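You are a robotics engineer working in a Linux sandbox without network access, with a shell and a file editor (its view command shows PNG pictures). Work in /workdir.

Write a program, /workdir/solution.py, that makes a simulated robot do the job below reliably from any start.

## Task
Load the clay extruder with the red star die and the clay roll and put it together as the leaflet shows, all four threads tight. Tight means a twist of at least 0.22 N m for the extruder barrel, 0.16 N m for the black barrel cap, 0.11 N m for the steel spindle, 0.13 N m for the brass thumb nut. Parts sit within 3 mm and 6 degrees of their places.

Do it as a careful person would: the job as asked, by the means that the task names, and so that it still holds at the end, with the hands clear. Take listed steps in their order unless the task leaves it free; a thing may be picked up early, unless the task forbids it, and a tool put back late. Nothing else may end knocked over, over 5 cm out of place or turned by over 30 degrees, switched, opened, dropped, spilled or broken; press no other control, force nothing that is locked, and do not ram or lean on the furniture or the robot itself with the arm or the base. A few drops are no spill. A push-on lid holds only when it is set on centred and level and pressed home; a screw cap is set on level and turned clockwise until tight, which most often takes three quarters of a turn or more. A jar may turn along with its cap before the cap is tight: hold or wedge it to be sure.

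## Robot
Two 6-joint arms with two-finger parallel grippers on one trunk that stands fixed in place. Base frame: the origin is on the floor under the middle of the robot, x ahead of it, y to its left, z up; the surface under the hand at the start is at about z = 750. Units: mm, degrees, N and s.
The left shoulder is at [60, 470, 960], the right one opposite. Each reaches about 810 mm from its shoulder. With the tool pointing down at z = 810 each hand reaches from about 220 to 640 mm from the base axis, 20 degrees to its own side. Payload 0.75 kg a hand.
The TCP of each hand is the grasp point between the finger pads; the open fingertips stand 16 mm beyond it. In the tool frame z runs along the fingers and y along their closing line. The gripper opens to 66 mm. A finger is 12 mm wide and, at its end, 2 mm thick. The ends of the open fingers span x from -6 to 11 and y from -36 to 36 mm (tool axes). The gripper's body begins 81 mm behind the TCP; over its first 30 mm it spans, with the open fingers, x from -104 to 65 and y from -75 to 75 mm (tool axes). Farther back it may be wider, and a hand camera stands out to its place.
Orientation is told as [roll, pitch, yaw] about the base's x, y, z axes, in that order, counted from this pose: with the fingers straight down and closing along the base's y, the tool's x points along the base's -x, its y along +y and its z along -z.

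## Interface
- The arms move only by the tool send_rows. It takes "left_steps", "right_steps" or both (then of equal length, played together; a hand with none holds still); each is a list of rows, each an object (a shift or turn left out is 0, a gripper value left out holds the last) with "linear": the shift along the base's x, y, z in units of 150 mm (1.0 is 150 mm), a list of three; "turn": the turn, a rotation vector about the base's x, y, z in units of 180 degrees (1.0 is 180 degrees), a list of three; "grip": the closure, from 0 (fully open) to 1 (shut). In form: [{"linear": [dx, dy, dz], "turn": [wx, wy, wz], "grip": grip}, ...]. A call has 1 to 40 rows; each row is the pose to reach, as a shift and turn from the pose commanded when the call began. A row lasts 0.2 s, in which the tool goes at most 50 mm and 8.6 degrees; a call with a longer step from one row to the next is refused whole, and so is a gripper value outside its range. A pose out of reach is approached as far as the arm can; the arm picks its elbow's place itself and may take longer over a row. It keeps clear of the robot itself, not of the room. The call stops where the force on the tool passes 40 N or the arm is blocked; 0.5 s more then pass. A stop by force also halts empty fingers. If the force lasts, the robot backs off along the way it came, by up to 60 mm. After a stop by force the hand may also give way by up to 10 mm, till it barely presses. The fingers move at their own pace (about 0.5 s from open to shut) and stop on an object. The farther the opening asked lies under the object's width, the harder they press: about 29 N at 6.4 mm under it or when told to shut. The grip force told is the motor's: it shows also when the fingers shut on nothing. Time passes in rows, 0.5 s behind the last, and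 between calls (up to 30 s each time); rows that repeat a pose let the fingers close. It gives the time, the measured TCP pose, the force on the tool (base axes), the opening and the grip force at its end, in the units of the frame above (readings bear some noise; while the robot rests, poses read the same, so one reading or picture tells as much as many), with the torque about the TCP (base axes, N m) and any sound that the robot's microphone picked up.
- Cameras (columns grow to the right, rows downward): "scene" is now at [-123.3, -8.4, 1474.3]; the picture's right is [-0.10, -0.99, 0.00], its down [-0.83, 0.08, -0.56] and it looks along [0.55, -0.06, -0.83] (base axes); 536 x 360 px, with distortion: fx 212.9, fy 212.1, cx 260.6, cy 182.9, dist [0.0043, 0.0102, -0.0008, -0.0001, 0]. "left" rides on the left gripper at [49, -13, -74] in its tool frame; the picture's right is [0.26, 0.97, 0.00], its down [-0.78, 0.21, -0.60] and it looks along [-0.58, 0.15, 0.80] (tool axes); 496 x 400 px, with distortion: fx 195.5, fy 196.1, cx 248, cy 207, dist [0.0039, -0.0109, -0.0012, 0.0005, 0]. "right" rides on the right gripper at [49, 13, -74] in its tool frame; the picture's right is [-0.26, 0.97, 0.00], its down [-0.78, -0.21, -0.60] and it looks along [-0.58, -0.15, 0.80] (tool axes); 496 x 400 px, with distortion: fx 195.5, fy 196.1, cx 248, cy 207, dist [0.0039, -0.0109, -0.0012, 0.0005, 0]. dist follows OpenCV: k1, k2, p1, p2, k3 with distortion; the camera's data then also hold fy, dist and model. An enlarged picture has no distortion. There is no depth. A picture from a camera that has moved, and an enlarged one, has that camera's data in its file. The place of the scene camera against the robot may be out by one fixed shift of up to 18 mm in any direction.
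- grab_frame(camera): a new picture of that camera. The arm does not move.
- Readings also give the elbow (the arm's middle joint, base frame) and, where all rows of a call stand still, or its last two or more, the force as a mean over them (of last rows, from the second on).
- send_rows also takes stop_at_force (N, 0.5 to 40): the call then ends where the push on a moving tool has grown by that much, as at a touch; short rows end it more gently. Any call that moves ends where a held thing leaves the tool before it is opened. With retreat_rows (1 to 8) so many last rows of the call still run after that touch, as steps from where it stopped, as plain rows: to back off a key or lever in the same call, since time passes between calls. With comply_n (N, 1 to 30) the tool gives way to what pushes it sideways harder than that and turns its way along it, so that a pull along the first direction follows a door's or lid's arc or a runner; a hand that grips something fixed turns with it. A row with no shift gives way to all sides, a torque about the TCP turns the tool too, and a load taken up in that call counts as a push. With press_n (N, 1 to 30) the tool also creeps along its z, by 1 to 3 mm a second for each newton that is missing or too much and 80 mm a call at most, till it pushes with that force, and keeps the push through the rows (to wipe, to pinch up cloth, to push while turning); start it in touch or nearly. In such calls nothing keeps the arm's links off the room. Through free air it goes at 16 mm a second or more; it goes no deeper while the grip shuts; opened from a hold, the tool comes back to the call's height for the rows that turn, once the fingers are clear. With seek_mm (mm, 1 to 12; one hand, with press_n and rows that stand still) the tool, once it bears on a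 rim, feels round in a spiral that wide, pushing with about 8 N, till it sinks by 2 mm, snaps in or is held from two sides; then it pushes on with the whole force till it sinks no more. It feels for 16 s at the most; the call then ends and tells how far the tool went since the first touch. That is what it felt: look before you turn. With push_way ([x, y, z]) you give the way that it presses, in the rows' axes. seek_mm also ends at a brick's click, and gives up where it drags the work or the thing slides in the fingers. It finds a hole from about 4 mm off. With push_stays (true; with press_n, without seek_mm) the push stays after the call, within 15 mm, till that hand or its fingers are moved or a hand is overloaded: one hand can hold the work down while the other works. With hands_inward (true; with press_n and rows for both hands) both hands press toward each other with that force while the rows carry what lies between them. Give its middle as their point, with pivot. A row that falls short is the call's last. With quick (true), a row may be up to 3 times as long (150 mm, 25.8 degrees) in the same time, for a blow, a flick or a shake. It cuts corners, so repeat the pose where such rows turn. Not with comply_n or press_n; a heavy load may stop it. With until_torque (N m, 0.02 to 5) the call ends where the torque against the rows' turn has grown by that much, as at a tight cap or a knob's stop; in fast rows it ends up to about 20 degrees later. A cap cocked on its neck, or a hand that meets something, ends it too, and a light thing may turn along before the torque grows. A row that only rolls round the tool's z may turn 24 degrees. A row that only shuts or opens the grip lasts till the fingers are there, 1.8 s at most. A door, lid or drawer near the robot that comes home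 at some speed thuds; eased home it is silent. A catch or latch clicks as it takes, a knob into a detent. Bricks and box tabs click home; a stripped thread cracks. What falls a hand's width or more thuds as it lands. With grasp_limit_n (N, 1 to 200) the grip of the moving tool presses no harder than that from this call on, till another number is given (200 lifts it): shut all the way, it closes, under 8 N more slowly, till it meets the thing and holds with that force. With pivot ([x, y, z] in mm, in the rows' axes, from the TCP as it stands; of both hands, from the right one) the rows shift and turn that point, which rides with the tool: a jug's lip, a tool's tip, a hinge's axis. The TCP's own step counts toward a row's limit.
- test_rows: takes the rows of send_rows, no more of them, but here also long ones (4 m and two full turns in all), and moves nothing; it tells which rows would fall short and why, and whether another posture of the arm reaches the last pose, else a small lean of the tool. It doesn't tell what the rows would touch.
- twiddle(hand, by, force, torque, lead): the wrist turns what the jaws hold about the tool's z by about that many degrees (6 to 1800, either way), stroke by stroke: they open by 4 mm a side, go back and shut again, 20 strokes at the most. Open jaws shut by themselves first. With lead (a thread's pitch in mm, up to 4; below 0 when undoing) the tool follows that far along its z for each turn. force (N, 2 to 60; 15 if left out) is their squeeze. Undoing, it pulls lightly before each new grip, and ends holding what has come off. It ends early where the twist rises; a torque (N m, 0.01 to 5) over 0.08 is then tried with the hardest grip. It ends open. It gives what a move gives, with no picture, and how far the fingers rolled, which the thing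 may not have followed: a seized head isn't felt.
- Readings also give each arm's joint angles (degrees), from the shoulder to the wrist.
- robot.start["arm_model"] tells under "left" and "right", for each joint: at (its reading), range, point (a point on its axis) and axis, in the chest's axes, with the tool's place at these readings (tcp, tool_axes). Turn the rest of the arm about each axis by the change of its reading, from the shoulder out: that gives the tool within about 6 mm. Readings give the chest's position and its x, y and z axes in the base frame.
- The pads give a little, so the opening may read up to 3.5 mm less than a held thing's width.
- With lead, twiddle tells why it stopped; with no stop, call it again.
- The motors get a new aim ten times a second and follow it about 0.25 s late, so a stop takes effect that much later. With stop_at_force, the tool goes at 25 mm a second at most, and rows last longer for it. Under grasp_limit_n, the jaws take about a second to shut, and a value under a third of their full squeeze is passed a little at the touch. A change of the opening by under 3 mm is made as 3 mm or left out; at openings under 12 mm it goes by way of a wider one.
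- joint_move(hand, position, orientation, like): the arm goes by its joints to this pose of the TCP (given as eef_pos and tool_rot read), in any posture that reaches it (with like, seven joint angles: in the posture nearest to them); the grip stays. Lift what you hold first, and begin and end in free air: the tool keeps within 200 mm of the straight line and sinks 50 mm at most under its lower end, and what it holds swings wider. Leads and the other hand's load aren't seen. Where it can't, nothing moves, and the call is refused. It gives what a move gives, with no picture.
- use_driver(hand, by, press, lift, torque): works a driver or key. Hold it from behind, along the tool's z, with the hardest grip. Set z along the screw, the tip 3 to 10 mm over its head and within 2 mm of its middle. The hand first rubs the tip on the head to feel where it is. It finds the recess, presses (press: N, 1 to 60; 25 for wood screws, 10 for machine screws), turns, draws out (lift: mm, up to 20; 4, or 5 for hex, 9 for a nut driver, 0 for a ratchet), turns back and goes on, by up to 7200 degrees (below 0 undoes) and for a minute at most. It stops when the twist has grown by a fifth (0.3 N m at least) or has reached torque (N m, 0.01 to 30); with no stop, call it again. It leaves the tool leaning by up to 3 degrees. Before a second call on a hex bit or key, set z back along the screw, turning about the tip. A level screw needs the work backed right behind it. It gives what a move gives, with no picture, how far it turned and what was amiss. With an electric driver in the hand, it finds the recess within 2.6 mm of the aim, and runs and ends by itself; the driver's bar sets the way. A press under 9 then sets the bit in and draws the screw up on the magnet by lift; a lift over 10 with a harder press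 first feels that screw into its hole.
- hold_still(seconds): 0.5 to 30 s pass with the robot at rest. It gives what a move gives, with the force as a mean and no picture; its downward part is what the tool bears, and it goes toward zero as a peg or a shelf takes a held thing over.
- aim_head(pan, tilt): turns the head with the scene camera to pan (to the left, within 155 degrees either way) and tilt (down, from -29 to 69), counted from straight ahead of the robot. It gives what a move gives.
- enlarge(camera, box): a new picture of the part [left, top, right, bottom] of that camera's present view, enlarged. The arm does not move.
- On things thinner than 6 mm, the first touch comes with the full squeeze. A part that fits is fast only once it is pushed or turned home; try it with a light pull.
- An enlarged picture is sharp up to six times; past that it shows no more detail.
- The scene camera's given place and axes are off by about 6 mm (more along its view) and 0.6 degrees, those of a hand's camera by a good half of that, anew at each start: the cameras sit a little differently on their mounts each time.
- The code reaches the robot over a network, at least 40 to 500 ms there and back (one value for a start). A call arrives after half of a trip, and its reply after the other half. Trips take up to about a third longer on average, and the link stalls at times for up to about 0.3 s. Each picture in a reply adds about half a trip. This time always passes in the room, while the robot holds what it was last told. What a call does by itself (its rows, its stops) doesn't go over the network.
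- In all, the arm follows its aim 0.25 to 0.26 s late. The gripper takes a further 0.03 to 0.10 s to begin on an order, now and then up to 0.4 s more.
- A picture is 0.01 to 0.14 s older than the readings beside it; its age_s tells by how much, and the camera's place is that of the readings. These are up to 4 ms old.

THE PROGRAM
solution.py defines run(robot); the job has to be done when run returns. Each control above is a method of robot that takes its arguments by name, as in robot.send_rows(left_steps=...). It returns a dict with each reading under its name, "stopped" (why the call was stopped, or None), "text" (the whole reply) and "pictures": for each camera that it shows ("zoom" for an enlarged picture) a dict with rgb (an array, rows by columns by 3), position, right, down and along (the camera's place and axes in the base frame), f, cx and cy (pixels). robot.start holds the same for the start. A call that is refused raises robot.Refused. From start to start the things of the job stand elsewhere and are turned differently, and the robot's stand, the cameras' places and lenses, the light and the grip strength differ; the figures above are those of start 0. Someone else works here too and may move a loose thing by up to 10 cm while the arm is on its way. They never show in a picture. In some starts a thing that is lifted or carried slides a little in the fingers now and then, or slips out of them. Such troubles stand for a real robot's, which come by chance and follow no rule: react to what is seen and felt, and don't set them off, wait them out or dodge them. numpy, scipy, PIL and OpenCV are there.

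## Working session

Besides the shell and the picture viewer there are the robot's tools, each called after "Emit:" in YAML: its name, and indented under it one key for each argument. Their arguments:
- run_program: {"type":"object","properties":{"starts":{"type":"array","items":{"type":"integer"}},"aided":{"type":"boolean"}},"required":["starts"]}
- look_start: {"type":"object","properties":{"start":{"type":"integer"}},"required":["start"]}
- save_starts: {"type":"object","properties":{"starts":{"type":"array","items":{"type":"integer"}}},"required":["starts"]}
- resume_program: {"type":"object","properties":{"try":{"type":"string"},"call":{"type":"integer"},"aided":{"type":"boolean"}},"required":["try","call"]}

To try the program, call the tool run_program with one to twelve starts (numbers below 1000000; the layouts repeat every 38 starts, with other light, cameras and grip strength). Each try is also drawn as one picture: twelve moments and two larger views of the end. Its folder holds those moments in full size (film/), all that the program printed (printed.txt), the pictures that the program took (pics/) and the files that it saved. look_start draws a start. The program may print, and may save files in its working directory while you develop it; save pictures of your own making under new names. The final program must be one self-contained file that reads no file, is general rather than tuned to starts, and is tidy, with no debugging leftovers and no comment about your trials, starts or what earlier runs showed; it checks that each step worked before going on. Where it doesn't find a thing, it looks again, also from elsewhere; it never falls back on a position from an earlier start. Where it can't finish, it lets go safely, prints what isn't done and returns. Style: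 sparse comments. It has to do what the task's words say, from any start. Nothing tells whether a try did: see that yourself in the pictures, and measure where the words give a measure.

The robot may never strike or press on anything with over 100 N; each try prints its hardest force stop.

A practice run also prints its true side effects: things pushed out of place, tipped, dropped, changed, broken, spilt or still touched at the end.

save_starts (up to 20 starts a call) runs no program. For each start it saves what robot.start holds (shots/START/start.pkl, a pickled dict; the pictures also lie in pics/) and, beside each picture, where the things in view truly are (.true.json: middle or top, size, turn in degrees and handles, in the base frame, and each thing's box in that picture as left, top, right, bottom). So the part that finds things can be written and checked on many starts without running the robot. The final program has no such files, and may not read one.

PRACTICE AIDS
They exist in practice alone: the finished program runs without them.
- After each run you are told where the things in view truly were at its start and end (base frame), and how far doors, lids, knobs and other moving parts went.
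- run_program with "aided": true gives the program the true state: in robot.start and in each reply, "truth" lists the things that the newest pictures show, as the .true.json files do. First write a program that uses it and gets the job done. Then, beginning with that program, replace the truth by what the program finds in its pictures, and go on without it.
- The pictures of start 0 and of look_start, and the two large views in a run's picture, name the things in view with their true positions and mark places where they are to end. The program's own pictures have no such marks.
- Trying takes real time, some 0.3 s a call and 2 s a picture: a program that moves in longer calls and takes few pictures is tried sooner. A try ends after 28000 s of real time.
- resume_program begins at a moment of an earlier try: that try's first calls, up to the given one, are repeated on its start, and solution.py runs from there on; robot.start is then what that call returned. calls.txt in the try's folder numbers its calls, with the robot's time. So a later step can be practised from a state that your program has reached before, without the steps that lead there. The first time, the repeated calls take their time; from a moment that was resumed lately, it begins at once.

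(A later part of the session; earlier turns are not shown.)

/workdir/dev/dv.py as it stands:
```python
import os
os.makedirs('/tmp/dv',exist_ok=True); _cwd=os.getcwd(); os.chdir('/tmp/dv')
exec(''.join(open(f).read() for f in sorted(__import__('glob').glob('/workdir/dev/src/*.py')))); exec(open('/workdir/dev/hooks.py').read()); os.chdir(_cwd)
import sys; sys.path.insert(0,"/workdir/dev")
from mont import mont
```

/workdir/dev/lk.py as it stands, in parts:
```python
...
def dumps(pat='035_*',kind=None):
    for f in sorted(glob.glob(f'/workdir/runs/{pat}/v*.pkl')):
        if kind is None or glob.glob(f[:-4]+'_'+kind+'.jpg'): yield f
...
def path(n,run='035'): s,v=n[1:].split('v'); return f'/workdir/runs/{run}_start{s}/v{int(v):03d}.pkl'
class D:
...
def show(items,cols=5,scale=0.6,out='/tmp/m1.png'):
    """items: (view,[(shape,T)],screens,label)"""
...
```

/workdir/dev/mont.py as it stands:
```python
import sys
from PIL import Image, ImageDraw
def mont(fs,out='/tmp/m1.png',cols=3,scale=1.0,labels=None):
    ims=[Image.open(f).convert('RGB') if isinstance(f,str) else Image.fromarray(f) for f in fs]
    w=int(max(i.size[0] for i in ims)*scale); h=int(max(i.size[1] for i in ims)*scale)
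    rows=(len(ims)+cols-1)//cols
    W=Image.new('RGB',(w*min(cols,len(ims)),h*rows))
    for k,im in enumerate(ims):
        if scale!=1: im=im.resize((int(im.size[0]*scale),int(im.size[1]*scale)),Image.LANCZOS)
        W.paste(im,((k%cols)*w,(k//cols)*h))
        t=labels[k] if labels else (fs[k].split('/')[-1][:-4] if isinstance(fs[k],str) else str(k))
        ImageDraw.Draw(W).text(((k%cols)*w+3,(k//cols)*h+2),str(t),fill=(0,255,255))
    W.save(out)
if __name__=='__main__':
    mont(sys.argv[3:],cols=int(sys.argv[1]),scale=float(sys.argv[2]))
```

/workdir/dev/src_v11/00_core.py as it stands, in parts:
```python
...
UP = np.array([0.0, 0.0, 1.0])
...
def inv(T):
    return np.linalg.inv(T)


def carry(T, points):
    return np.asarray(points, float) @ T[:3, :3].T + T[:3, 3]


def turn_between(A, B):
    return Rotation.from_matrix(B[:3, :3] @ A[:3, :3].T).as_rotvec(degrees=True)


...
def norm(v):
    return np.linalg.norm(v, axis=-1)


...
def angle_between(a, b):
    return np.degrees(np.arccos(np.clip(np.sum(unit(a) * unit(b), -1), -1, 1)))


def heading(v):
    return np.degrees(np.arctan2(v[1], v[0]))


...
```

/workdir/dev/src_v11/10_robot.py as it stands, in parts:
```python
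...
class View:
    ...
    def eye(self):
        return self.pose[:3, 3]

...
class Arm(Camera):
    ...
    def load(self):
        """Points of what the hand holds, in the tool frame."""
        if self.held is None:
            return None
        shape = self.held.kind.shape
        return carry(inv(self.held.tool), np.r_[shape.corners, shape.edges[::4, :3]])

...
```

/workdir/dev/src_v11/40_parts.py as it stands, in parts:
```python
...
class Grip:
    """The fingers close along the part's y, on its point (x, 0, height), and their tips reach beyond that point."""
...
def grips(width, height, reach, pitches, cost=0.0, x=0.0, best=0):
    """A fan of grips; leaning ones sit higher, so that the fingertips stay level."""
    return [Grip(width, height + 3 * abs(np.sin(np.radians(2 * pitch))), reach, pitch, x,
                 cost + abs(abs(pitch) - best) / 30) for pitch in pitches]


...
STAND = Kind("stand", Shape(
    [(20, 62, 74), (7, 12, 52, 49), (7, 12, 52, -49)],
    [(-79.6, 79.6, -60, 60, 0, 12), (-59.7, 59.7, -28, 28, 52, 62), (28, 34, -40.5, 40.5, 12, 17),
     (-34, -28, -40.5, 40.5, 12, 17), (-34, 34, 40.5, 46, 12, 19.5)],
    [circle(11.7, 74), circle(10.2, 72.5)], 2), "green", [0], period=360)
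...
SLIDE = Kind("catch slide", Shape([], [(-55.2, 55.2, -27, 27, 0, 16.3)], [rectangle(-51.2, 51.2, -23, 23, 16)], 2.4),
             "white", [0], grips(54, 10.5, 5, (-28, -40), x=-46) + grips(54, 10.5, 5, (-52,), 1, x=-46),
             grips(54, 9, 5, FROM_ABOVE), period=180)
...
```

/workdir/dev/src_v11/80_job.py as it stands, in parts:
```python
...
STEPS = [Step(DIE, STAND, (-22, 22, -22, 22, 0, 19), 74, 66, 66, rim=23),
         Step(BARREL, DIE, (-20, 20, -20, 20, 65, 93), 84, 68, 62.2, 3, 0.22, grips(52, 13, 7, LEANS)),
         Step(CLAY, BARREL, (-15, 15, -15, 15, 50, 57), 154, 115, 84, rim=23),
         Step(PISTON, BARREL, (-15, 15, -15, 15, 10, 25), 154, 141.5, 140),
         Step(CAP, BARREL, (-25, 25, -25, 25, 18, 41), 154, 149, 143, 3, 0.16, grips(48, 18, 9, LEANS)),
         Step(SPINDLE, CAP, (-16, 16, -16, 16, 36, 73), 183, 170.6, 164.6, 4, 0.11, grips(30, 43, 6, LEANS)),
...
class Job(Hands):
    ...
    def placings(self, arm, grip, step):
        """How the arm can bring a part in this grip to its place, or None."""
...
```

View /tmp/m1.png

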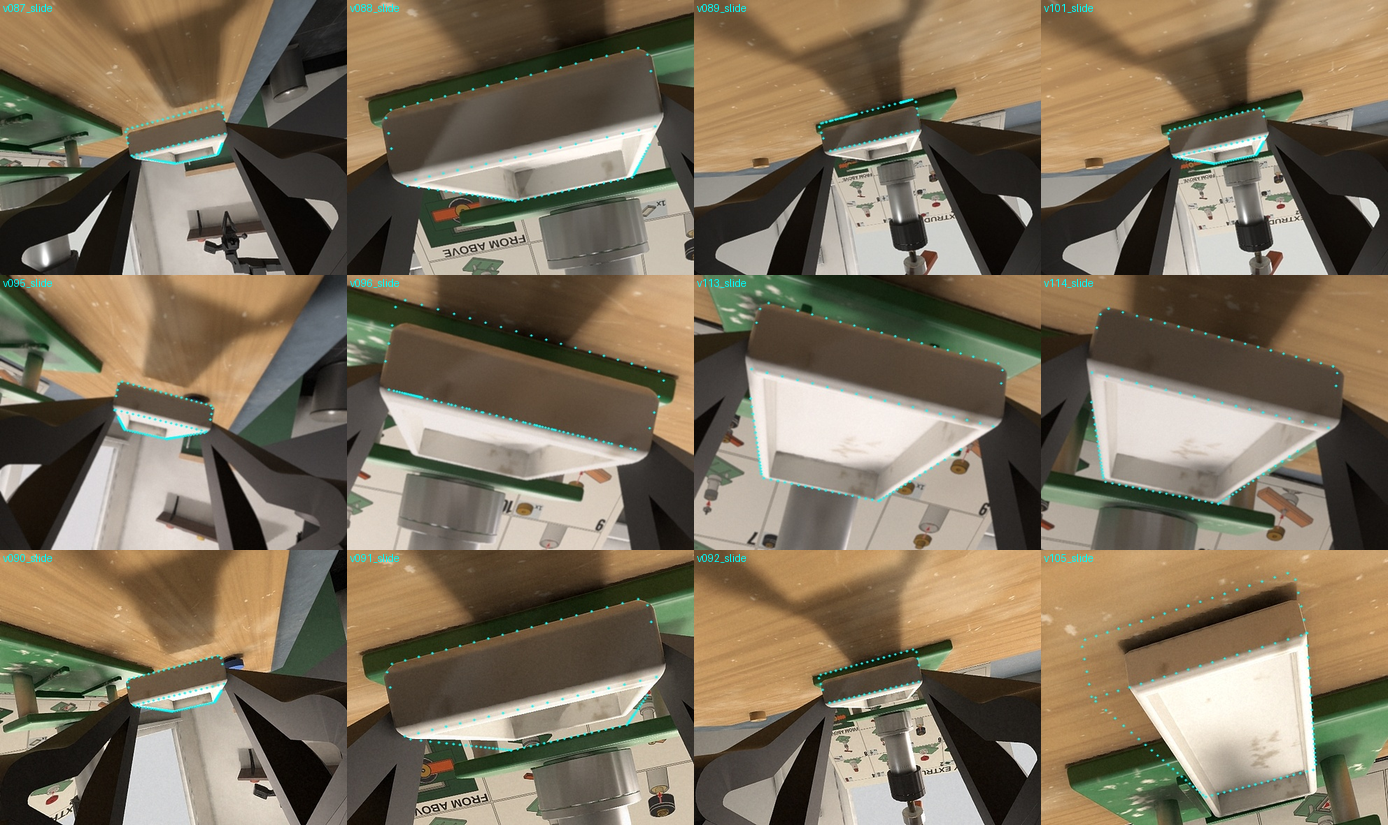

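```bash
cd /workdir/runs; for s in 78 79 124; do echo == $s; awk '/SAVED nut/{f=1} f' 050_start$s/log.txt | grep -v settle | cut -c1-190 | head -40; done
```

```text
== 78
719|1069 SAVED nut
720|1069 look v82 stand 0.9 [-0. -0.  0.] [-0.2  0.1  0.1]
720|1069 absent catch slide 0.0
survey sta0.94 die1.25 die1.21 sli0.95
728|1069 plan catch slide 9.04 6.52 right -52 [-53.46   0.    21.74] None
733|1082 look v84 stand 0.83 [ 0.1  0.3 -0. ] [0.1 1.  0.3]
733|1082 stop 1.0667062
738|1090 look v85 catch slide 0.87 [ 0.2 -0.4  0.3] [-0.4  1.9 -0.7]
745|1098 shut 53.0 31.4
746|1100 lift 1.62
749|1102 look v86 catch slide 0.71 [ 0.5 -0.3 -0.1] [-0.   1.3  1.5]
751|1104 look v87 catch slide 0.78 wide [-0.6 -2.1  0.1]
751|1104 placing 1.92 [ 71.39  38.76 100.81 -72.66  50.84 126.67]
761|1114 look v88 catch slide 0.74 [ 0.  -0.  -0.2] [-0.4 -0.1  0. ]
763|1115 look v89 catch slide 0.96 wide [ -4.9   0.5 -21.5]
763|1115 short 0.0
   # 764 send_rows ["right hand out of reach, approached as far as the arm can: row 5 (row 5: the arm would meet the robot's body; short by 3.0 mm and 3.0 degrees)"]
781|1137 over [-20.71  10.8   -6.26] [-0.25  4.74  1.61]
785|1142 slide 4 13.19 [  6.98 -15.02  11.07] [ 2.7  9.4 -9.3] T(-57,-6) z3-48 yaw-89 tilt15
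787|1145 slide 8 16.39 [  1.72 -11.78  11.28] [ 3.6 10.6 -8.8] T(-54,0) z3-49 yaw-89 tilt15
789|1147 slide 12 20.66 [ 4.61 -7.57  9.82] [-4.7 -7.4  5.4] T(-50,-3) z2-47 yaw-89 tilt15
791|1150 slide 16 23.37 [ 4.38 -4.81 10.03] [-5.8 -9.2  5.1] T(-47,-3) z2-47 yaw-89 tilt15
793|1152 slide 20 26.29 [ 2.41 -1.84 10.91] [ -7.1 -10.2   7.8] T(-44,-1) z3-48 yaw-89 tilt15
795|1155 slide 24 27.91 [ 0.6  -0.17 11.4 ] [-8.6 -8.6  7.1] T(-42,1) z3-49 yaw-89 tilt15
797|1157 slide 28 31.53 [-1.39  3.49 12.39] [-8.7 -9.8  8.3] T(-39,2) z5-49 yaw-89 tilt14
799|1160 slide 32 35.93 [-2.36  7.89 12.99] [-9.3 -9.1  7.7] T(-34,3) z7-45 yaw-89 tilt11
801|1162 slide 36 37.96 [-1.63 10.01 13.31] [-6.4 -4.3  6.3] T(-33,2) z8-44 yaw-89 tilt10
803|1163 rest [35.5  -2.91  1.69] 2.7 T(-22,-2) z11-38 yaw-89 tilt5
807|1170 TROUBLE the catch slide cannot be put in place as it is held put_in/bring/placing Trouble
809|1173 lift 11.59
818|1181 look v90 catch slide 0.43 [ 8.7  2.8 -0.4] [-5.9  5.8  6. ]
820|1183 look v91 catch slide 0.52 wide [-6.3 -2.8 -3.3]
   # 823 send_rows stopped: stopped in row 5 (right hand): the force on the tool passed its limit at 40 N (the readings are from after the stop); the commanded pose is now the measured one
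825|1190 lift 1.2
828|1193 look v92 catch slide 0.43 [9.  2.4 0.3] [-5.3  5.8  7.3]
830|1194 look v93 catch slide 0.65 wide [-4.  -7.7 -5. ]
   # 837 send_rows stopped: stopped in row 5 (right hand): the force on the tool passed its limit at 42 N (the readings are from after the stop); the commanded pose is now the measured one
survey sta0.83 die1.25 die1.21 sli0.73 sta0.91 die1.25 die1.21 sli0.97
858|1211 plan catch slide 10.09 7.59 right -52 [-53.46   0.    21.74] None
862|1223 look v96 stand 0.88 [-0.1  0.1  0. ] [-0.1  0.7  0.1]
== 79
762|1132 SAVED nut
763|1132 look v90 stand 0.78 [-0.1 -0.1 -0.1] [ 0.6  0.3 -0.3]
763|1132 absent catch slide 0.008657796
survey sta0.91 sli1.22 die1.19 die1.18
771|1132 plan catch slide 8.98 6.25 left -52 [-53.46   0.    21.74] None
775|1145 look v92 stand 0.77 [ 0.  -0.1  0. ] [-1.2 -2.7  0.4]
775|1145 stop 1.0464542
781|1154 look v93 catch slide 0.67 [-0.1  0.1 -0.2] [ 0.8  0.7 -0.3]
781|1154 look v93 catch slide 0.65 wide [ 0.2 -0.8 -0.2]
785|1159 shut 53.2 21.7
786|1161 lift 0.4
789|1164 look v94 catch slide 0.79 [-1.6  0.7 -1.1] [-0.6 -1.  -0.1]
791|1165 look v95 catch slide 0.85 wide [-0.2 -0.7  0.5]
791|1165 placing 1.73 [ 70.27  33.36 116.05  96.24 -50.25 -39.11]
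802|1184 look v96 catch slide 0.89 [-0.1 11.  -0.2] [ -2.6  -0.9 -13.2]
802|1184 short 0.0
818|1205 over [-13.7  -13.7    3.46] [-0.19  0.06 -2.  ]
819|1206 down 0 [-11.45 -13.46  -3.8 ] [ 0.26 -0.24 -1.78] [-13.9   6.1   5.4]
survey sta0.69 die1.20 die1.19 sli0.63[11] sta0.81 die1.23 die1.19 sli0.82[12]
844|1220 plan catch slide 10.03 7.39 left -52 [-53.46   0.    21.74] None
848|1235 look v99 stand 0.74 [ 0.  -0.   0.4] [-1.4 -2.  -0.1]
848|1235 stop 0.75309646
852|1240 look v100 catch slide 0.42 [-1.5 -2.5 -1.5] [-23.7   1.    0.3]
852|1240 look v100 catch slide 0.6 wide [-7.5 -1.8 -0.6]
852|1240 TROUBLE the catch slide is not where it was fetch/pick/sight Trouble
survey sta0.80 die1.23 die1.19 sli0.62[11] sta0.80 die1.21 die1.19 sli0.60[11]
873|1249 plan catch slide 9.87 7.47 left -40 [-51.84   0.    22.91] None
877|1262 look v103 stand 0.72 [-0.1  0.  -0. ] [ 1.9 -1.7  0.1]
877|1262 stop 0.74871147
881|1265 look v104 catch slide 0.4 [-2.   0.5 -0.4] [ 0.5 -0.  -0.4]
881|1265 look v104 catch slide 0.57 wide [-5.4 -3.5 -0.1]
881|1265 TROUBLE the catch slide is not where it was fetch/pick/sight Trouble
survey sta0.81 die1.21 die1.19 sli0.61[11] sta0.80 die1.21 die1.19 sli0.81[12]
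901|1273 plan catch slide 11.02 8.39 left -52 [-53.46   0.    21.74] None
905|1286 look v107 stand 0.72 [ 0.1 -0.   0.4] [-1.3 -1.9 -0.2]
905|1286 stop 0.7674805
909|1289 look v108 catch slide 0.45 [ 1.9 -0.2  3.7] [-10.4  -2.1  -1.8]
909|1289 look v108 catch slide 0.75 wide [11.5  0.8 -2.7]
909|1289 TROUBLE the catch slide needs another grip fetch/pick Trouble
survey sta0.79 die1.23 die1.19 sli0.81 sta0.79 die1.23 die1.19 sli0.82
== 124
728|1258 SAVED nut
729|1258 look v81 stand 0.88 [ 0.  -0.  -0.1] [-0.4 -3.3  0.2]
729|1258 absent catch slide 0.0
survey sta0.69 die1.23 die1.16 sli1.14
737|1258 plan catch slide 8.89 6.55 right -52 [-53.46   0.    21.74] None
741|1276 look v83 stand 0.87 [-0.3  0.1 -0. ] [ 1.1 -7.9 -0. ]
741|1276 stop 1.0337241
746|1285 look v84 catch slide 0.78 [-0.4  0.2  1.2] [ 2.9 -0.9 -0.4]
746|1285 look v84 catch slide 0.78 wide [ 3.5 -3.1 -0.2]
754|1296 shut 53.3 33.1
   # 755 send_rows stopped: stopped in row 6 (right hand): the held thing left the tool; the commanded pose is now the measured one
755|1299 TROUBLE the right arm: stopped in row 6 (right hand): the held thing left the tool; the commanded pose is now the measured one fetch/pick/lift/back_off/follow/check Trouble
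survey sta0.70 die1.23 die1.15 sli0.68 sta0.74 die1.23 die1.16 sli0.94
777|1310 plan catch slide 9.88 7.53 right -52 [-53.46   0.    21.74] None
781|1327 look v87 stand 0.88 [-0.2  0.1 -0.1] [ 1.  -1.  -0.2]
781|1327 stop 1.0752697
786|1336 look v88 catch slide 0.92 [-0.2  0.  -0.3] [ 0.8  0.3 -0. ]
794|1346 shut 52.8 33.2
795|1349 lift 1.9
798|1351 look v89 catch slide 0.71 [ 0.1 -0.2  0.1] [0.1 0.6 0.7]
800|1353 look v90 catch slide 0.84 wide [0.2 0.3 0.8]
800|1353 placing 1.91 [ 71.79  38.77 101.29 106.28 -50.68 -52.64]
809|1369 look v91 catch slide 0.69 [-0.1  0.8 -0.3] [-0.6 -0.1 -0.3]
811|1371 look v92 catch slide 0.94 wide [ -4.8   1.2 -16.7]
811|1371 short 0.0
825|1392 over [-17.9   13.25   2.87] [0.59 0.02 1.87]
826|1394 down 0 [-15.45  13.07  -4.14] [-0.12 -0.08  1.92] [-15.2  -8.9   5.3]
survey sta0.71 die1.23 die1.16 sli0.67[11] sta0.79 die1.23 die1.16 sli0.90[12]
851|1410 plan catch slide 11.36 8.61 right -52 [-53.46   0.    21.74] None
855|1428 look v95 stand 0.82 [ 0.   0.1 -0.2] [ 0.3 -2.3  0. ]
855|1428 stop 0.8026794
860|1438 look v96 catch slide 0.38 [ 0.6 -1.3  0.7] [-1.3 -0.2  0. ]
860|1438 look v96 catch slide 0.58 wide [-8.6 -6.3 -4.8]
860|1438 TROUBLE the catch slide is not where it was fetch/pick/sight Trouble
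survey sta0.80 die1.23 die1.16 sli0.58[11]
875|1450 look v98 stand 0.77 [ 0.1 -0.   0.1] [ 0.3 -0.2  0.1]
875|1450 in place? catch slide 0.90625906
survey sta0.87 die1.23 die1.18
884|1450 look v100 stand 0.77 [ 0.  -0.   0.1] [ 0.1 -0.1  0.2]
885|1450 inspect catch slide 0.90717626 [-48.79   3.89   0.  ] 1.5 T(-78,5) z0-36 yaw93 tilt10
```

```bash
cd /workdir/dev; cat > /tmp/sh1.py <<'E'
exec(open('/workdir/dev/lk.py').read())
rows=[]
for f in dumps('0[345]*','slide'):
    try: d=D(f)
    except Exception as e: continue
    if d.by!='measure_hold' or not d.finds: continue
    k,g,span,spread,s,T=d.finds[0]
    g0=g[0] if len(g)<10 else g[0]
    turn=turn_between(g0,T); eye=carry(inv(g0),d.view.eye)
    el=np.degrees(np.arctan2(eye[2]-16.3,norm(eye[:2]-[-55*np.sign(-eye[0]) if 0 else 0,0])))
    rows.append((f.split('/')[-2],f[-8:-4],len(g)>10,s,norm(turn),(carry(T,SLIDE.shape.middle)-carry(g0,SLIDE.shape.middle))[2],el))
print(len(rows))
import collections
for r in rows:
    if r[4]>3.5 or r[3]<0.65: print(r[0],r[1],'wide' if r[2] else '    ','%.2f turn %.1f dz %.1f elev %.0f'%r[3:])
el=np.array([r[6] for r in rows]); print(np.histogram(el,bins=[-30,0,5,10,15,20,25,30,40,90]))
E
python3 /tmp/sh1.py
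```

```text
495
035_start0 v095 wide 0.62 turn 63.2 dz -54.2 elev 42
035_start0 v097 wide 0.78 turn 59.5 dz -57.4 elev 40
035_start0 v099 wide 0.72 turn 45.1 dz -41.0 elev 41
035_start13 v100 wide 0.82 turn 59.7 dz -52.0 elev 53
035_start16 v124 wide 0.77 turn 44.7 dz -40.1 elev 44
035_start16 v126 wide 0.81 turn 59.4 dz -52.4 elev 45
035_start16 v135 wide 0.77 turn 46.0 dz -42.0 elev 44
035_start16 v137 wide 0.73 turn 80.9 dz -74.4 elev 45
035_start16 v160 wide 0.86 turn 59.9 dz -56.2 elev 45
035_start16 v162 wide 0.76 turn 59.7 dz -56.4 elev 45
035_start16 v164 wide 0.89 turn 50.9 dz -50.8 elev 45
035_start16 v167      0.85 turn 6.0 dz 4.5 elev 7
035_start16 v185      0.87 turn 4.4 dz 2.0 elev 14
035_start18 v118 wide 0.88 turn 58.6 dz -49.2 elev 52
035_start18 v128      0.75 turn 5.7 dz 8.0 elev 13
035_start18 v129 wide 0.70 turn 54.5 dz -44.0 elev 51
035_start18 v131 wide 0.81 turn 74.5 dz -61.3 elev 54
035_start18 v137 wide 0.84 turn 59.3 dz -50.4 elev 49
035_start18 v147 wide 0.87 turn 69.4 dz -60.7 elev 40
035_start18 v149 wide 0.73 turn 56.5 dz -54.6 elev 33
035_start18 v155 wide 0.79 turn 61.7 dz -57.9 elev 33
035_start18 v162 wide 0.73 turn 59.9 dz -52.5 elev 43
035_start18 v163      0.92 turn 10.2 dz -11.0 elev 6
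035_start18 v165      0.84 turn 5.9 dz 5.6 elev 0
035_start18 v166      0.81 turn 8.7 dz -6.8 elev 4
035_start18 v167      0.89 turn 10.2 dz 8.3 elev -2
035_start18 v169 wide 0.90 turn 59.8 dz -52.2 elev 42
035_start18 v178 wide 0.70 turn 54.5 dz -46.0 elev 51
035_start18 v180 wide 0.80 turn 67.8 dz -57.9 elev 50
035_start18 v189 wide 0.69 turn 40.2 dz -34.4 elev 41
035_start18 v192      0.79 turn 3.7 dz -1.7 elev 1
035_start18 v193 wide 0.70 turn 54.7 dz -46.0 elev 39
035_start18 v194      0.87 turn 3.7 dz 1.9 elev -2
035_start18 v196 wide 0.50 turn 0.7 dz 13.3 elev 39
035_start18 v198      0.62 turn 0.4 dz -0.0 elev 1
035_start18 v199 wide 0.66 turn 49.8 dz -36.3 elev 39
035_start18 v205 wide 0.74 turn 58.9 dz -50.9 elev 50
035_start18 v207 wide 0.81 turn 64.2 dz -56.0 elev 51
035_start18 v208      0.64 turn 0.8 dz 0.7 elev 10
035_start18 v209 wide 0.62 turn 85.9 dz -75.3 elev 48
035_start18 v218 wide 0.68 turn 54.9 dz -46.1 elev 42
035_start18 v220 wide 0.78 turn 65.3 dz -61.8 elev 40
035_start18 v222 wide 0.68 turn 42.2 dz -36.6 elev 44
035_start19 v091 wide 0.78 turn 56.2 dz -7.6 elev 62
035_start19 v092      0.61 turn 1.0 dz -1.5 elev 57
035_start19 v093 wide 0.77 turn 61.4 dz -7.3 elev 62
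035_start19 v098 wide 0.73 turn 63.1 dz -54.7 elev 52
035_start19 v122 wide 0.75 turn 60.2 dz -53.1 elev 43
035_start19 v123      0.91 turn 4.4 dz -5.4 elev 6
035_start4 v102 wide 0.87 turn 59.7 dz -51.9 elev 52
035_start5 v119      0.73 turn 3.7 dz 3.7 elev 4
035_start5 v120 wide 0.74 turn 81.1 dz -72.2 elev 41
035_start5 v129 wide 0.71 turn 54.8 dz -47.8 elev 51
035_start5 v131 wide 0.74 turn 55.1 dz -49.0 elev 51
035_start6 v105      0.90 turn 8.4 dz 5.3 elev 6
035_start6 v107 wide 0.68 turn 61.2 dz -56.1 elev 48
035_start6 v115      0.63 turn 0.4 dz 0.4 elev 14
035_start6 v116 wide 0.68 turn 64.0 dz -50.3 elev 51
035_start7 v095 wide 0.77 turn 64.2 dz -54.2 elev 43
035_start7 v097 wide 0.73 turn 64.4 dz -56.9 elev 43
035_start7 v099 wide 0.89 turn 65.4 dz -58.8 elev 39
036_start1 v090      0.79 turn 4.3 dz 1.6 elev 4
036_start7 v095      0.63 turn 0.5 dz -0.0 elev 6
036_start7 v104 wide 0.74 turn 11.1 dz 12.6 elev 5
036_start7 v109      0.82 turn 7.2 dz 3.2 elev 3
036_start7 v110      0.61 turn 3.1 dz -0.2 elev 9
036_start9 v111      0.63 turn 0.8 dz 0.5 elev 7
036_start9 v133      0.63 turn 1.9 dz -1.0 elev 6
036_start9 v135      0.59 turn 0.4 dz 0.8 elev 7
037_start44 v096      0.59 turn 1.2 dz 0.8 elev 14
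037_start44 v097 wide 0.87 turn 5.2 dz -13.6 elev 14
037_start44 v098      0.52 turn 0.7 dz 3.8 elev 24
037_start44 v099 wide 0.48 turn 0.5 dz 2.8 elev 24
037_start44 v100      0.57 turn 4.3 dz 4.7 elev 22
037_start44 v101 wide 0.59 turn 0.8 dz -0.5 elev 22
037_start44 v102      0.52 turn 4.3 dz -3.9 elev 24
037_start44 v103 wide 0.60 turn 48.7 dz -25.1 elev 24
037_start45 v090      1.00 turn 9.0 dz -11.8 elev 4
037_start48 v089      0.62 turn 0.2 dz 0.2 elev 4
037_start53 v095      0.62 turn 0.9 dz 0.5 elev 55
037_start53 v107      0.60 turn 0.2 dz 0.0 elev 3
037_start53 v108 wide 0.81 turn 4.6 dz -5.6 elev 3
037_start53 v109      0.82 turn 3.6 dz 6.0 elev 1
037_start53 v110      0.90 turn 3.9 dz -3.1 elev 3
039_start130 v115      0.63 turn 1.0 dz 0.7 elev 6
040_start89 v102      0.54 turn 0.6 dz 0.3 elev 5
040_start89 v104      0.75 turn 9.0 dz -11.7 elev 4
040_start89 v105 wide 0.84 turn 15.5 dz -17.5 elev 4
041_start132 v087      0.91 turn 10.6 dz -11.6 elev 7
050_start124 v092 wide 0.94 turn 15.9 dz -16.7 elev 6
050_start48 v098      0.75 turn 8.4 dz -10.1 elev 4
050_start48 v100      0.94 turn 5.6 dz 8.9 elev -0
050_start78 v089 wide 0.96 turn 20.9 dz -21.5 elev 6
050_start78 v090      0.43 turn 9.1 dz 6.0 elev -7
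050_start78 v091 wide 0.52 turn 1.8 dz -3.3 elev -6
050_start78 v092      0.43 turn 9.3 dz 7.3 elev -6
050_start78 v093 wide 0.65 turn 5.0 dz -5.0 elev -6
050_start79 v096      0.89 turn 11.0 dz -13.2 elev 6
050_start88 v092      0.73 turn 7.7 dz -3.2 elev 16
(array([ 22,  61, 114, 169,  30,   6,   0,   6,  87]), array([-30,   0,   5,  10,  15,  20,  25,  30,  40,  90]))
```

```bash
cd /workdir/runs; grep -h "plan catch slide" 0[345]*/log.txt | awk '{print $7,$8, ($NF=="None"?"direct":"via")}' | sort | uniq -c; cat ../dev/src/50_room.py | head -120
```

```text
     57 left -40 direct
     37 left -52 direct
     10 left 0 via
     54 right -40 direct
     35 right -52 direct
     16 right 0 via


# ---------------------------------------------------------------- what is in the way

def loft(near, far):
    """Corners between two rectangles, each (x0, x1, y0, y1, z)."""
    return np.array([[(x, y, r[4]) for x in r[:2] for y in r[2:4]] for r in (near, far)], float).reshape(8, 3)


def lattice(corners, step):
    """Points over the faces of a loft."""
    box = corners.reshape(2, 2, 2, 3)
    counts = [int(norm(np.diff(box, axis=k)).max() / step) + 2 for k in range(3)]
    t = np.stack(np.meshgrid(*(np.linspace(0, 1, n) for n in counts)), -1).reshape(-1, 3)
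    t = t[((t == 0) | (t == 1)).any(1)]
    a, b, c = (np.c_[1 - t[:, k], t[:, k]] for k in range(3))
    return np.einsum("ni,nj,nk,ijkd->nd", a, b, c, box)


FINGER_CUTS = (-3.5, 8.5, 0, 2, 16), (-11, 19, 1.5, 13, -30), (-13, 27, 4, 24, -42), (-19, 40, 7, 25, -81)
FINGER_LOFTS = [loft(near, far) for near, far in zip(FINGER_CUTS, FINGER_CUTS[1:])]
BODY_LOFTS = [loft((-30, 35, -75, 75, -81), (-30, 35, -75, 75, -125)),
              loft((-106, -30, -32, 32, -81), (-114, -30, -34, 34, -155)),
              loft((35, 66, -35, 35, -66), (35, 70, -35, 35, -115)),
              loft((-40, 40, -42, 42, -125), (-35, 35, -35, 35, -235))]
FINGERS = [Solid([corners * [1, side, 1] for corners in FINGER_LOFTS]) for side in (1, -1)]
BODY = Solid(BODY_LOFTS)
FINGER_POINTS = np.concatenate([lattice(corners, step) for corners, step in zip(FINGER_LOFTS, (9, 20, 22))])
BODY_POINTS = np.concatenate([lattice(corners, 30) for corners in BODY_LOFTS])
FOREARM_SOLID = Solid([block_corners(-32, 32, -32, 32, -30, FOREARM)])
PLATFORM = Solid([block_corners(-360, 126, -700, 700, -360, -123)])
BOARD_SOCKET = Solid([drum_corners(13, 0, 16)])
LEAFLET_FOOT = Shape([], [(0, 2, -210, 210, 0, 45)],
                     [segment((0, y, 0), end) for y in (-210, 210) for end in ((0, 0, 0), (0, y, 70))], rims=False)
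LEAFLET = Solid([loft((-12, 200, -218, 218, 0), (118, 200, -218, 218, 272))])


def finger_screens(tool, width):
    return [(finger, tool @ shift(y=side * width / 2)) for finger, side in zip(FINGERS, (1, -1))]


def hand_points(width):
    """Points over the gripper in the tool frame, and the room that each needs."""
    finger = FINGER_POINTS + [0, width / 2, 0]
    points = np.r_[finger, finger * [1, -1, 1], BODY_POINTS]
    return points, np.minimum(0.08 * (FINGER_TIP - points[:, 2]), 10)


class Room:
    """The furniture and the places of the things."""

    def __init__(self, frame, arms):
        self.frame, self.arms = frame, arms
        self.ground = [(Solid([block_corners(-200, 900, -900, 900, -90, TABLE_Z - BOARD_Z)]), frame),
                       (Solid([block_corners(-160, 160, -400, 400, -20, 0)]), frame)]
        self.fixed = [(BOARD_SOCKET, frame @ shift(100, -260))]
        self.places = {}

    def terraces(self):
        """The raised flats on which things can lie, each the pose of its top and its half sizes."""
        stand = [(self.places[STAND] @ shift(z=12), (77, 57))] if STAND in self.places else []
        return [(self.frame, BOARD_HALF)] + stand

    def clearance(self, shape, T, moves=np.zeros((1, 3))):
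        """How high a thing hovers after each of the moves."""
        points = carry(T, np.r_[shape.edges[::2, :3], shape.corners]) + moves[:, None]
        floor = np.full(points.shape[:2], TABLE_Z)
        for top, half in self.terraces():
            floor[(np.abs(carry(inv(top), points)[..., :2]) < half).all(-1)] = top[2, 3]
        return (points[..., 2] - floor).min(1)

    def over_edge(self, point, within):
        """The way down from a terrace, if its edge is that near."""
        for top, half in self.terraces():
            local = carry(inv(top), point)[:2]
            beyond = np.abs(local) - half
            axis = beyond.argmax()
            if abs(beyond[axis]) < within:
                return np.sign(local[axis]) * top[:3, axis]
        return None

    def tipped(self, poses, spot, within, tilts):
        """These poses tipped over an edge near the spot."""
        outward = self.over_edge(spot, within)
        if outward is None:
            return []
        return [nudged(T, turn=np.cross(UP, outward) * tilt, about=spot) for T in poses for tilt in tilts]

    def things(self, but=()):
        return [(kind.shape, T) for kind, T in self.places.items() if kind not in but]

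    def obstacles(self, arm, but=(), parked=False):
        left, right = (carry(each.base(), shoulder(each.side)) for each in self.arms)
        platform = pose((left + right) / 2, (0, 0, heading(left - right) - 90))
        solids = self.ground + self.fixed + self.things(but) + [(PLATFORM, platform)]
        for other in self.arms:
            if other is not arm and not parked:
                solids += finger_screens(other.tool, other.width) + [(BODY, other.tool)]
                solids.append((FOREARM_SOLID, other.base() @ links(other.side, other.joints)[1]))
        return solids

    @staticmethod
    def gaps(points, needs, solids, most=30.0):
        """The least room to spare for each set of points."""
        spare = np.full(points.shape[:-1], most)
        for solid, T in solids:
            local = carry(inv(T), points)
            near = ((local > solid.corners.min(0) - most) & (local < solid.corners.max(0) + most)).all(-1)
            if near.any():
                spare[near] = np.minimum(spare[near], solid.gap(local[near]))
        return (spare - needs).min(-1)

    def arm_gaps(self, arm, q, width, solids, load=None):
        _, elbow, wrist, tool = (arm.base() @ T for T in links(arm.side, np.atleast_2d(q)))
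        points, needs = hand_points(width)
        if load is not None:
            points, needs = np.r_[points, load], np.r_[needs, np.zeros(len(load))]
        points = np.einsum("nij,pj->npi", tool[:, :3, :3], points) + tool[:, None, :3, 3]
        forearm = np.stack([wrist[:, :3, 3] * (1 - t) + elbow[:, :3, 3] * t for t in (0.2, 0.4, 0.6)], 1)
        return np.minimum(self.gaps(points, needs, solids), self.gaps(forearm, 30.0, solids, 60.0))
```

```bash
cd /workdir/dev; cat dv.py | head -30; cat > /tmp/sh2.py <<'E'
exec(open('/workdir/dev/lk.py').read())
import glob
step=STEPS[-1]
extra=Grip(54,10.5+3*abs(np.sin(np.radians(92))),5,-46,-46); extra.kind=SLIDE
for f in sorted(glob.glob('/workdir/runs/0[45][60]_*/nut.pkl')):
    try: link,h=load(f)
    except Exception as e: print(f,e); continue
    out=[]
    for g in SLIDE.grips[:2]+[extra]+SLIDE.grips[2:3]:
        c=[h.placings(a,g,step) for a in h.arms]
        c=[s.cost for s in c if s]
        out.append('%5.1f'%min(c) if c else '    -')
    print(f.split('/')[-2].ljust(14),*out,h.room.places[STAND][:2,3].round(),round(heading(h.room.places[STAND][:3,0])))
E
python3 /tmp/sh2.py
```

```text
import os
os.makedirs('/tmp/dv',exist_ok=True); _cwd=os.getcwd(); os.chdir('/tmp/dv')
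exec(''.join(open(f).read() for f in sorted(__import__('glob').glob('/workdir/dev/src/*.py')))); exec(open('/workdir/dev/hooks.py').read()); os.chdir(_cwd)
import sys; sys.path.insert(0,"/workdir/dev")
from mont import mont
040_start81        -   2.8   1.8   1.9 [566.  24.] -91
040_start83        -     -     -  15.2 [476. -30.] 77
040_start89        -   2.8   1.7   1.8 [509.  82.] -74
040_start93        -   1.8   1.9   1.9 [501. 110.] -91
046_start127       -   1.8   1.7   1.8 [521. 111.] -74
046_start130       -   2.0   2.2   2.3 [577.  12.] -106
046_start41        -   3.3   2.0   1.8 [493. 129.] -90
046_start49        -   1.4   1.5   1.5 [ 430. -340.] -170
046_start76        -   1.6   1.7   1.8 [493.  33.] -91
046_start82        -   1.6   1.7   1.8 [493.  25.] -91
046_start85        -   2.7   1.9   2.0 [561.  88.] -90
046_start91        -   1.8   1.9   2.0 [553.  65.] -90
046_start92        -   1.7   1.8   1.9 [605.  42.] -89
050_start124       -   6.5   1.9   1.9 [504. -80.] -89
050_start130       -   1.7   1.8   1.9 [595.  23.] -91
050_start48        -   2.7   1.9   1.9 [498. -76.] -89
050_start49        -   1.4   1.5   1.5 [ 429. -340.] -169
050_start77        -   1.6   1.8   1.9 [544. -37.] -91
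050_start78        -   3.6   1.9   1.9 [485. -68.] -90
050_start79        -   3.1   2.0   1.8 [488. 134.] -90
050_start80        -   1.7   1.7   1.8 [519.  23.] -91
050_start84        -   1.8   1.9   2.0 [556.  78.] -90
050_start86        -   3.7   1.9   1.9 [482. -80.] -90
050_start88        -   1.9   2.0   2.1 [552.   8.] -75
050_start90        -   1.6   1.7   1.8 [482.  45.] -91
```

```bash
cd /workdir/dev; cat src/60_survey.py; cat > /tmp/sh3.py <<'E'
exec(open('/workdir/dev/lk.py').read())
it=[]
for n in ('s79v100','s79v104','s79v108','s124v96','s124v104','s124v105'):
    d=D(path(n,'050'))
    for k,g,span,spread,s,T in d.finds:
        rel=inv(d.places[STAND])@T
        print(n,len(g),round(s,2),carry(rel,SLIDE.shape.middle).round(1),round(angle_between(T[:3,2],UP),1),round(heading(rel[:,0]),1), 'guess',carry(inv(d.places[STAND])@g[0],SLIDE.shape.middle).round(1))
    it.append((d.view,[(SLIDE.shape,f[5]) for f in d.finds],d.screens,n))
show(it,3,0.9)
E
python3 /tmp/sh3.py
```

```text
# ---------------------------------------------------------------- finding the things with the scene camera

def paints(rgb, wood):
    """Where each colour is, judged against the board's wood. Glare pulls every colour toward white."""
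    light, red, yellow = (a - b for a, b in zip(tones(cv2.GaussianBlur(rgb, (0, 0), 0.7)), tones(wood)))
    tint, burnt = red - 0.68 * yellow, rgb.min(2) > 205
    neutral = (yellow < -0.12) & (red > -0.26) & (red < 0.05) | burnt
    brass = (yellow > 0.18) & (red < 0.6 * yellow) | (tint < -0.09) & (red > -0.33) & (light > 0.1)
    dark = (light < -0.45) & (yellow < -0.05) & (red > -0.27) & (red < 0.05)
    masks = {"green": (tint < -0.11) & (red + 0.3 * yellow < -0.35),
             "red": (tint > 0.14) & (yellow < -0.21) & (yellow > -0.5),
             "clay": (tint > 0.12) & (yellow > -0.24) & (yellow < 0.6 * red - 0.11),
             "orange": (red > 0.12) & (red > 0.6 * yellow) & (yellow > 0.6 * red - 0.13),
             "brass": brass + 0.5 * burnt * ~brass,
             "yellow": brass | (red < -0.09) & (red > -0.36) & (yellow > -0.14) & (light > -0.5),
             "black": dark | neutral & (light < -0.27) & (red > -0.23),
             "white": neutral & (light > -0.05),
             "pale": (yellow < -0.09) & (red > -0.33) & (light > -0.8),
             "paper": (yellow < -0.08) & (red > -0.24) & (light > -0.4),
             "grey": neutral & (light > -1.1),
             "blue": yellow < -0.6}
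    return {name: (mask * (rgb.max(2) > 0)).astype(np.float32) for name, mask in masks.items()}


def footprint(view, solid, T, grow=0):
    mask = np.zeros(view.size[::-1], np.uint8)
    for piece in solid.pieces:
        uv = np.clip(view.project(carry(T, piece)), -9999, 9999)
        cv2.fillConvexPoly(mask, cv2.convexHull(uv.round().astype(np.int32)), 1)
    return cv2.dilate(mask, np.ones((2 * grow + 1,) * 2, np.uint8)) > 0


def faces_back(view, screens, stand):
    """Whether the dark face of the stop is at the wrong end of the rails, or is missing at the right one."""
    evidence = 0.0
    for sign, T in ((1, stand), (-1, stand @ spin(2, 180))):
        eye = carry(inv(T), view.eye) - (0, 43, 12)
        bands = [carry(T @ pose((0, 43.2 + 2.7 * np.sign(eye[1]), z), (90, 0, 0)), plane_grid((22, 1.5), 1.0, 0.0))
                 for z in (8.5, 15.5)]
        free = in_sight(view, np.reshape(bands, (-1, 3)), screens + [(BRIDGE, T)])
        if abs(eye[1]) > 0.3 * norm(eye) and free.mean() > 0.7:
            floor, face = (np.median(tones(view.sample(view.project(band)))[0]) for band in bands)
            evidence += sign * (floor - face - 0.35)
    note("stop", evidence)
    return evidence < -0.05


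def top_view(tiles, frame, low=(-260, -680), high=(400, 680)):
    """The tiles joined into one view straight down, at a pixel a millimetre on the board."""
    eye, axes = carry(inv(frame), tiles[0].eye), frame[:3, :3].T
    view = View({"rgb": np.zeros((high[0] - low[0], high[1] - low[1], 3), np.uint8), "f": eye[2],
                 "cx": high[1] - eye[1], "cy": high[0] - eye[0], "position": tiles[0].eye,
                 "right": -axes[1], "down": -axes[0], "along": -axes[2]})
    y, x = np.meshgrid(high[1] - np.arange(view.size[0]), high[0] - np.arange(view.size[1]))
    grid, best = carry(frame, np.stack([x, y, 0 * x], -1)), np.zeros(x.shape)
    for tile in tiles:
        uv = tile.project(grid)
        better = tile.margin(uv) > best
        view.rgb[better], best[better] = tile.sample(uv)[better], tile.margin(uv)[better]
    return view


class Survey:
    """Finds things by colour and outline in one view."""

    def __init__(self, room, view, wood):
        self.room, self.view = room, view
        self.paints = paints(view.rgb, wood)
        self.screens, self.scores = [], {}
        v, u = np.indices(view.size[::-1])
        rays = np.dstack([(np.dstack([u, v]) - view.centre) / view.focal, np.ones(u.shape)]) @ view.pose[:3, :3].T
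        ground = view.eye + rays * (TABLE_Z - view.eye[2]) / np.minimum(rays[..., 2:], -0.01)
        ahead, aside, _ = np.moveaxis(carry(inv(room.frame), ground), -1, 0)
        known = erode(view.rgb.max(2) > 0, 13)
        view.fields = [field * known for field in edge_fields(view)]
        self.open = known & (ahead > -200) & (ahead < 390) & (np.abs(aside) < np.minimum(650, 630 + ahead))
        self.behind_board = ahead > BOARD_HALF[0] + 20
        for solid, T in room.fixed:
            self.explain(solid, T)

    def explain(self, solid, T):
        self.screens.append((solid, T))
        self.open &= ~footprint(self.view, solid, T, 3)
        covered = footprint(self.view, solid, T, 1)
        for paint in self.paints.values():
            paint[covered] = 0

    def find_leaflet(self):
        lean, view = spin(1, 26), copy.copy(self.view)
        view.fields = [field * self.behind_board for field in view.fields]
        poses = [self.room.frame @ pose((225, 0, TABLE_Z - BOARD_Z), (0, 0, yaw)) @ lean for yaw in range(-14, 15)]
        found = search(LEAFLET_FOOT, poses, view, (), 90, 2, self.paints["paper"])
        place = found[0][1] @ inv(lean)
        self.room.fixed.append((LEAFLET, place))
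        self.explain(LEAFLET, place)

    def grounded(self, shape, T):
        """Slides the pose along the line of sight till it rests."""
        ray = carry(T, shape.middle) - self.view.eye
        moves = np.outer(np.arange(-40, 80, 0.5), ray / ray[2])
        return pose(moves[(self.room.clearance(shape, T, moves) > -0.3).argmax()]) @ T

    def guesses(self, kind, spot, rests):
        poses, within = kind.lyings(spot, rests), min(kind.shape.radius, 30)
        return poses + self.room.tipped(filter(kind.upright, poses), spot, within, (-10, 15, 30, 45))

    def judge(self, kind, T):
        """Refines a guess; gives how well the picture bears it out, and the pose."""
        shape, loose = kind.shape, kind is not STAND
        tilt = 8 if loose and self.room.over_edge(carry(T, shape.middle), shape.radius / 1.5) is not None else 0.2
        T = self.grounded(shape, T) if loose else shift(z=BOARD_Z - T[2, 3]) @ T
        support, T = fit_shape(shape, T, self.view, self.screens, (tilt, tilt, 6, 5, 5, 0.3), (4, 2.5, 1.6))
        T = self.grounded(shape, T) if loose else T
        skin = carry(T, shape.skin)
        free = in_sight(self.view, skin, self.screens)
        if free.mean() < 0.25:
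            return 0.0, T
        colour = self.view.sample(self.view.project(skin[free])[None], self.paints[kind.colour]).mean()
        body, halo = footprint(self.view, shape, T, 2), footprint(self.view, shape, T, 6)
        spill = self.paints[kind.colour][halo & ~body].mean()
        support *= 1.0 if min(abs(T[2, 2] - rest[2, 2]) for rest in kind.rests) < 0.06 else 0.93
        return support * (0.3 + 0.7 * min(1.3 * colour, 1)) * (1 - spill) * min(free.mean() + 0.4, 1), T

    def spots(self, kind, count):
        """Middles of clusters of edges, those of the right colour first."""
        size = int(1.4 * kind.shape.radius * pixels_per_mm(self.view, self.room.frame[:3, 3])) | 1
        ways = [cv2.blur(field * (field > 0.3) * self.open, (size, size)) for field in edge_fields(self.view)]
        rounded = sum(ways) - np.abs(sum(way * np.exp(0.25j * np.pi * k) for k, way in enumerate(ways))) / 0.8
        paint = self.paints[kind.colour]
        around = np.maximum(cv2.blur(paint, (3 * size, size)), cv2.blur(paint, (size, 3 * size)))
        paint = np.maximum(cv2.blur(paint * self.open, (size, size)) - around, 0)
        density = cv2.GaussianBlur(np.sqrt(np.maximum(rounded + 0.2 * sum(ways), 0)) * (paint + 0.06), (0, 0), size / 6)
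        height = BOARD_Z + carry(kind.rests[0], kind.shape.middle)[2]
        for _ in range(count):
            _, peak, _, uv = cv2.minMaxLoc(density)
            if peak < 0.003:
                break
            cv2.circle(density, uv, size, 0, -1)
            ray = self.view.ray(np.array(uv))
            yield self.view.eye + ray * (height - self.view.eye[2]) / ray[2]

    def find(self, kind, last=None):
        """(score, pose); the place where the thing was last seen has the benefit of the doubt."""
        best = (0.0, None) if last is None else self.judge(kind, last)
        if best[0] > 0.55:
            return best[0] + 0.25, best[1]
        for rests, trust in ((kind.rests[:1], 1.0), (kind.rests[1:], 0.88)):
            for rank, spot in enumerate(self.spots(kind, 12) if rests and best[0] < 0.7 else ()):
                found = search(kind.shape, self.guesses(kind, spot, rests), self.view, (),
                               10 + kind.shape.radius / 3, 2, self.paints[kind.colour])
                judged = [self.judge(kind, T) for _, T in found[:6 if kind is STAND else 3]]
                best = max([best] + [(trust * score, T) for score, T in judged], key=first)
                if best[0] > (0.85 if rank < 5 else 0.55):
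                    break
        return best

    def find_all(self, kinds, least):
        """Places of these things; the clearest are settled first, so that no spot is taken twice."""
        places = {}
        for wanted in (0.65, least):
            found = {kind: self.find(kind, self.room.places.get(kind)) for kind in kinds if kind not in places}
            while found and max(map(first, found.values())) > wanted:
                kind = max(found, key=lambda kind: found[kind][0])
                note("survey", kind, *found[kind])
                self.scores[kind], places[kind] = found.pop(kind)
                self.explain(kind.shape, places[kind])
                covered = footprint(self.view, kind.shape, places[kind])
                for other, (_, T) in list(found.items()):
                    if T is not None and (covered & footprint(self.view, other.shape, T)).any():
                        found[other] = self.find(other, T)
        return places
s79v100 7 0.42 [   6.4 -114.7   21.9] 3.5 89.0 guess [  8.  -91.   21.5]
s79v100 40 0.6 [  9.7 -98.5  19.7] 1.0 94.5 guess [  8.  -91.   20.4]
s79v104 7 0.4 [  4.  -91.6  21. ] 1.6 93.9 guess [  4.  -92.1  21.4]
s79v104 40 0.57 [  7.4 -97.6  20.3] 1.3 90.3 guess [  4.  -92.1  20.3]
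s79v108 7 0.45 [  10.1 -101.7   19.8] 0.4 94.2 guess [  8.3 -91.2  21.6]
s79v108 40 0.75 [  7.8 -79.7  17.6] 8.9 90.0 guess [  8.3 -91.2  20.3]
s124v96 7 0.38 [ -5.1 -91.9  21. ] 2.5 92.6 guess [ -5.3 -90.6  21. ]
s124v96 40 0.58 [  0.9 -99.2  14.8] 6.1 93.3 guess [ -5.3 -90.6  19.7]
s124v104 7 0.71 [ -0.  -92.2  19.2] 1.1 93.9 guess [ -6.2 -63.9  20. ]
s124v105 7 0.64 [   2.2 -103.2   20.1] 1.4 95.0 guess [ -0.  -92.2  19.2]
```

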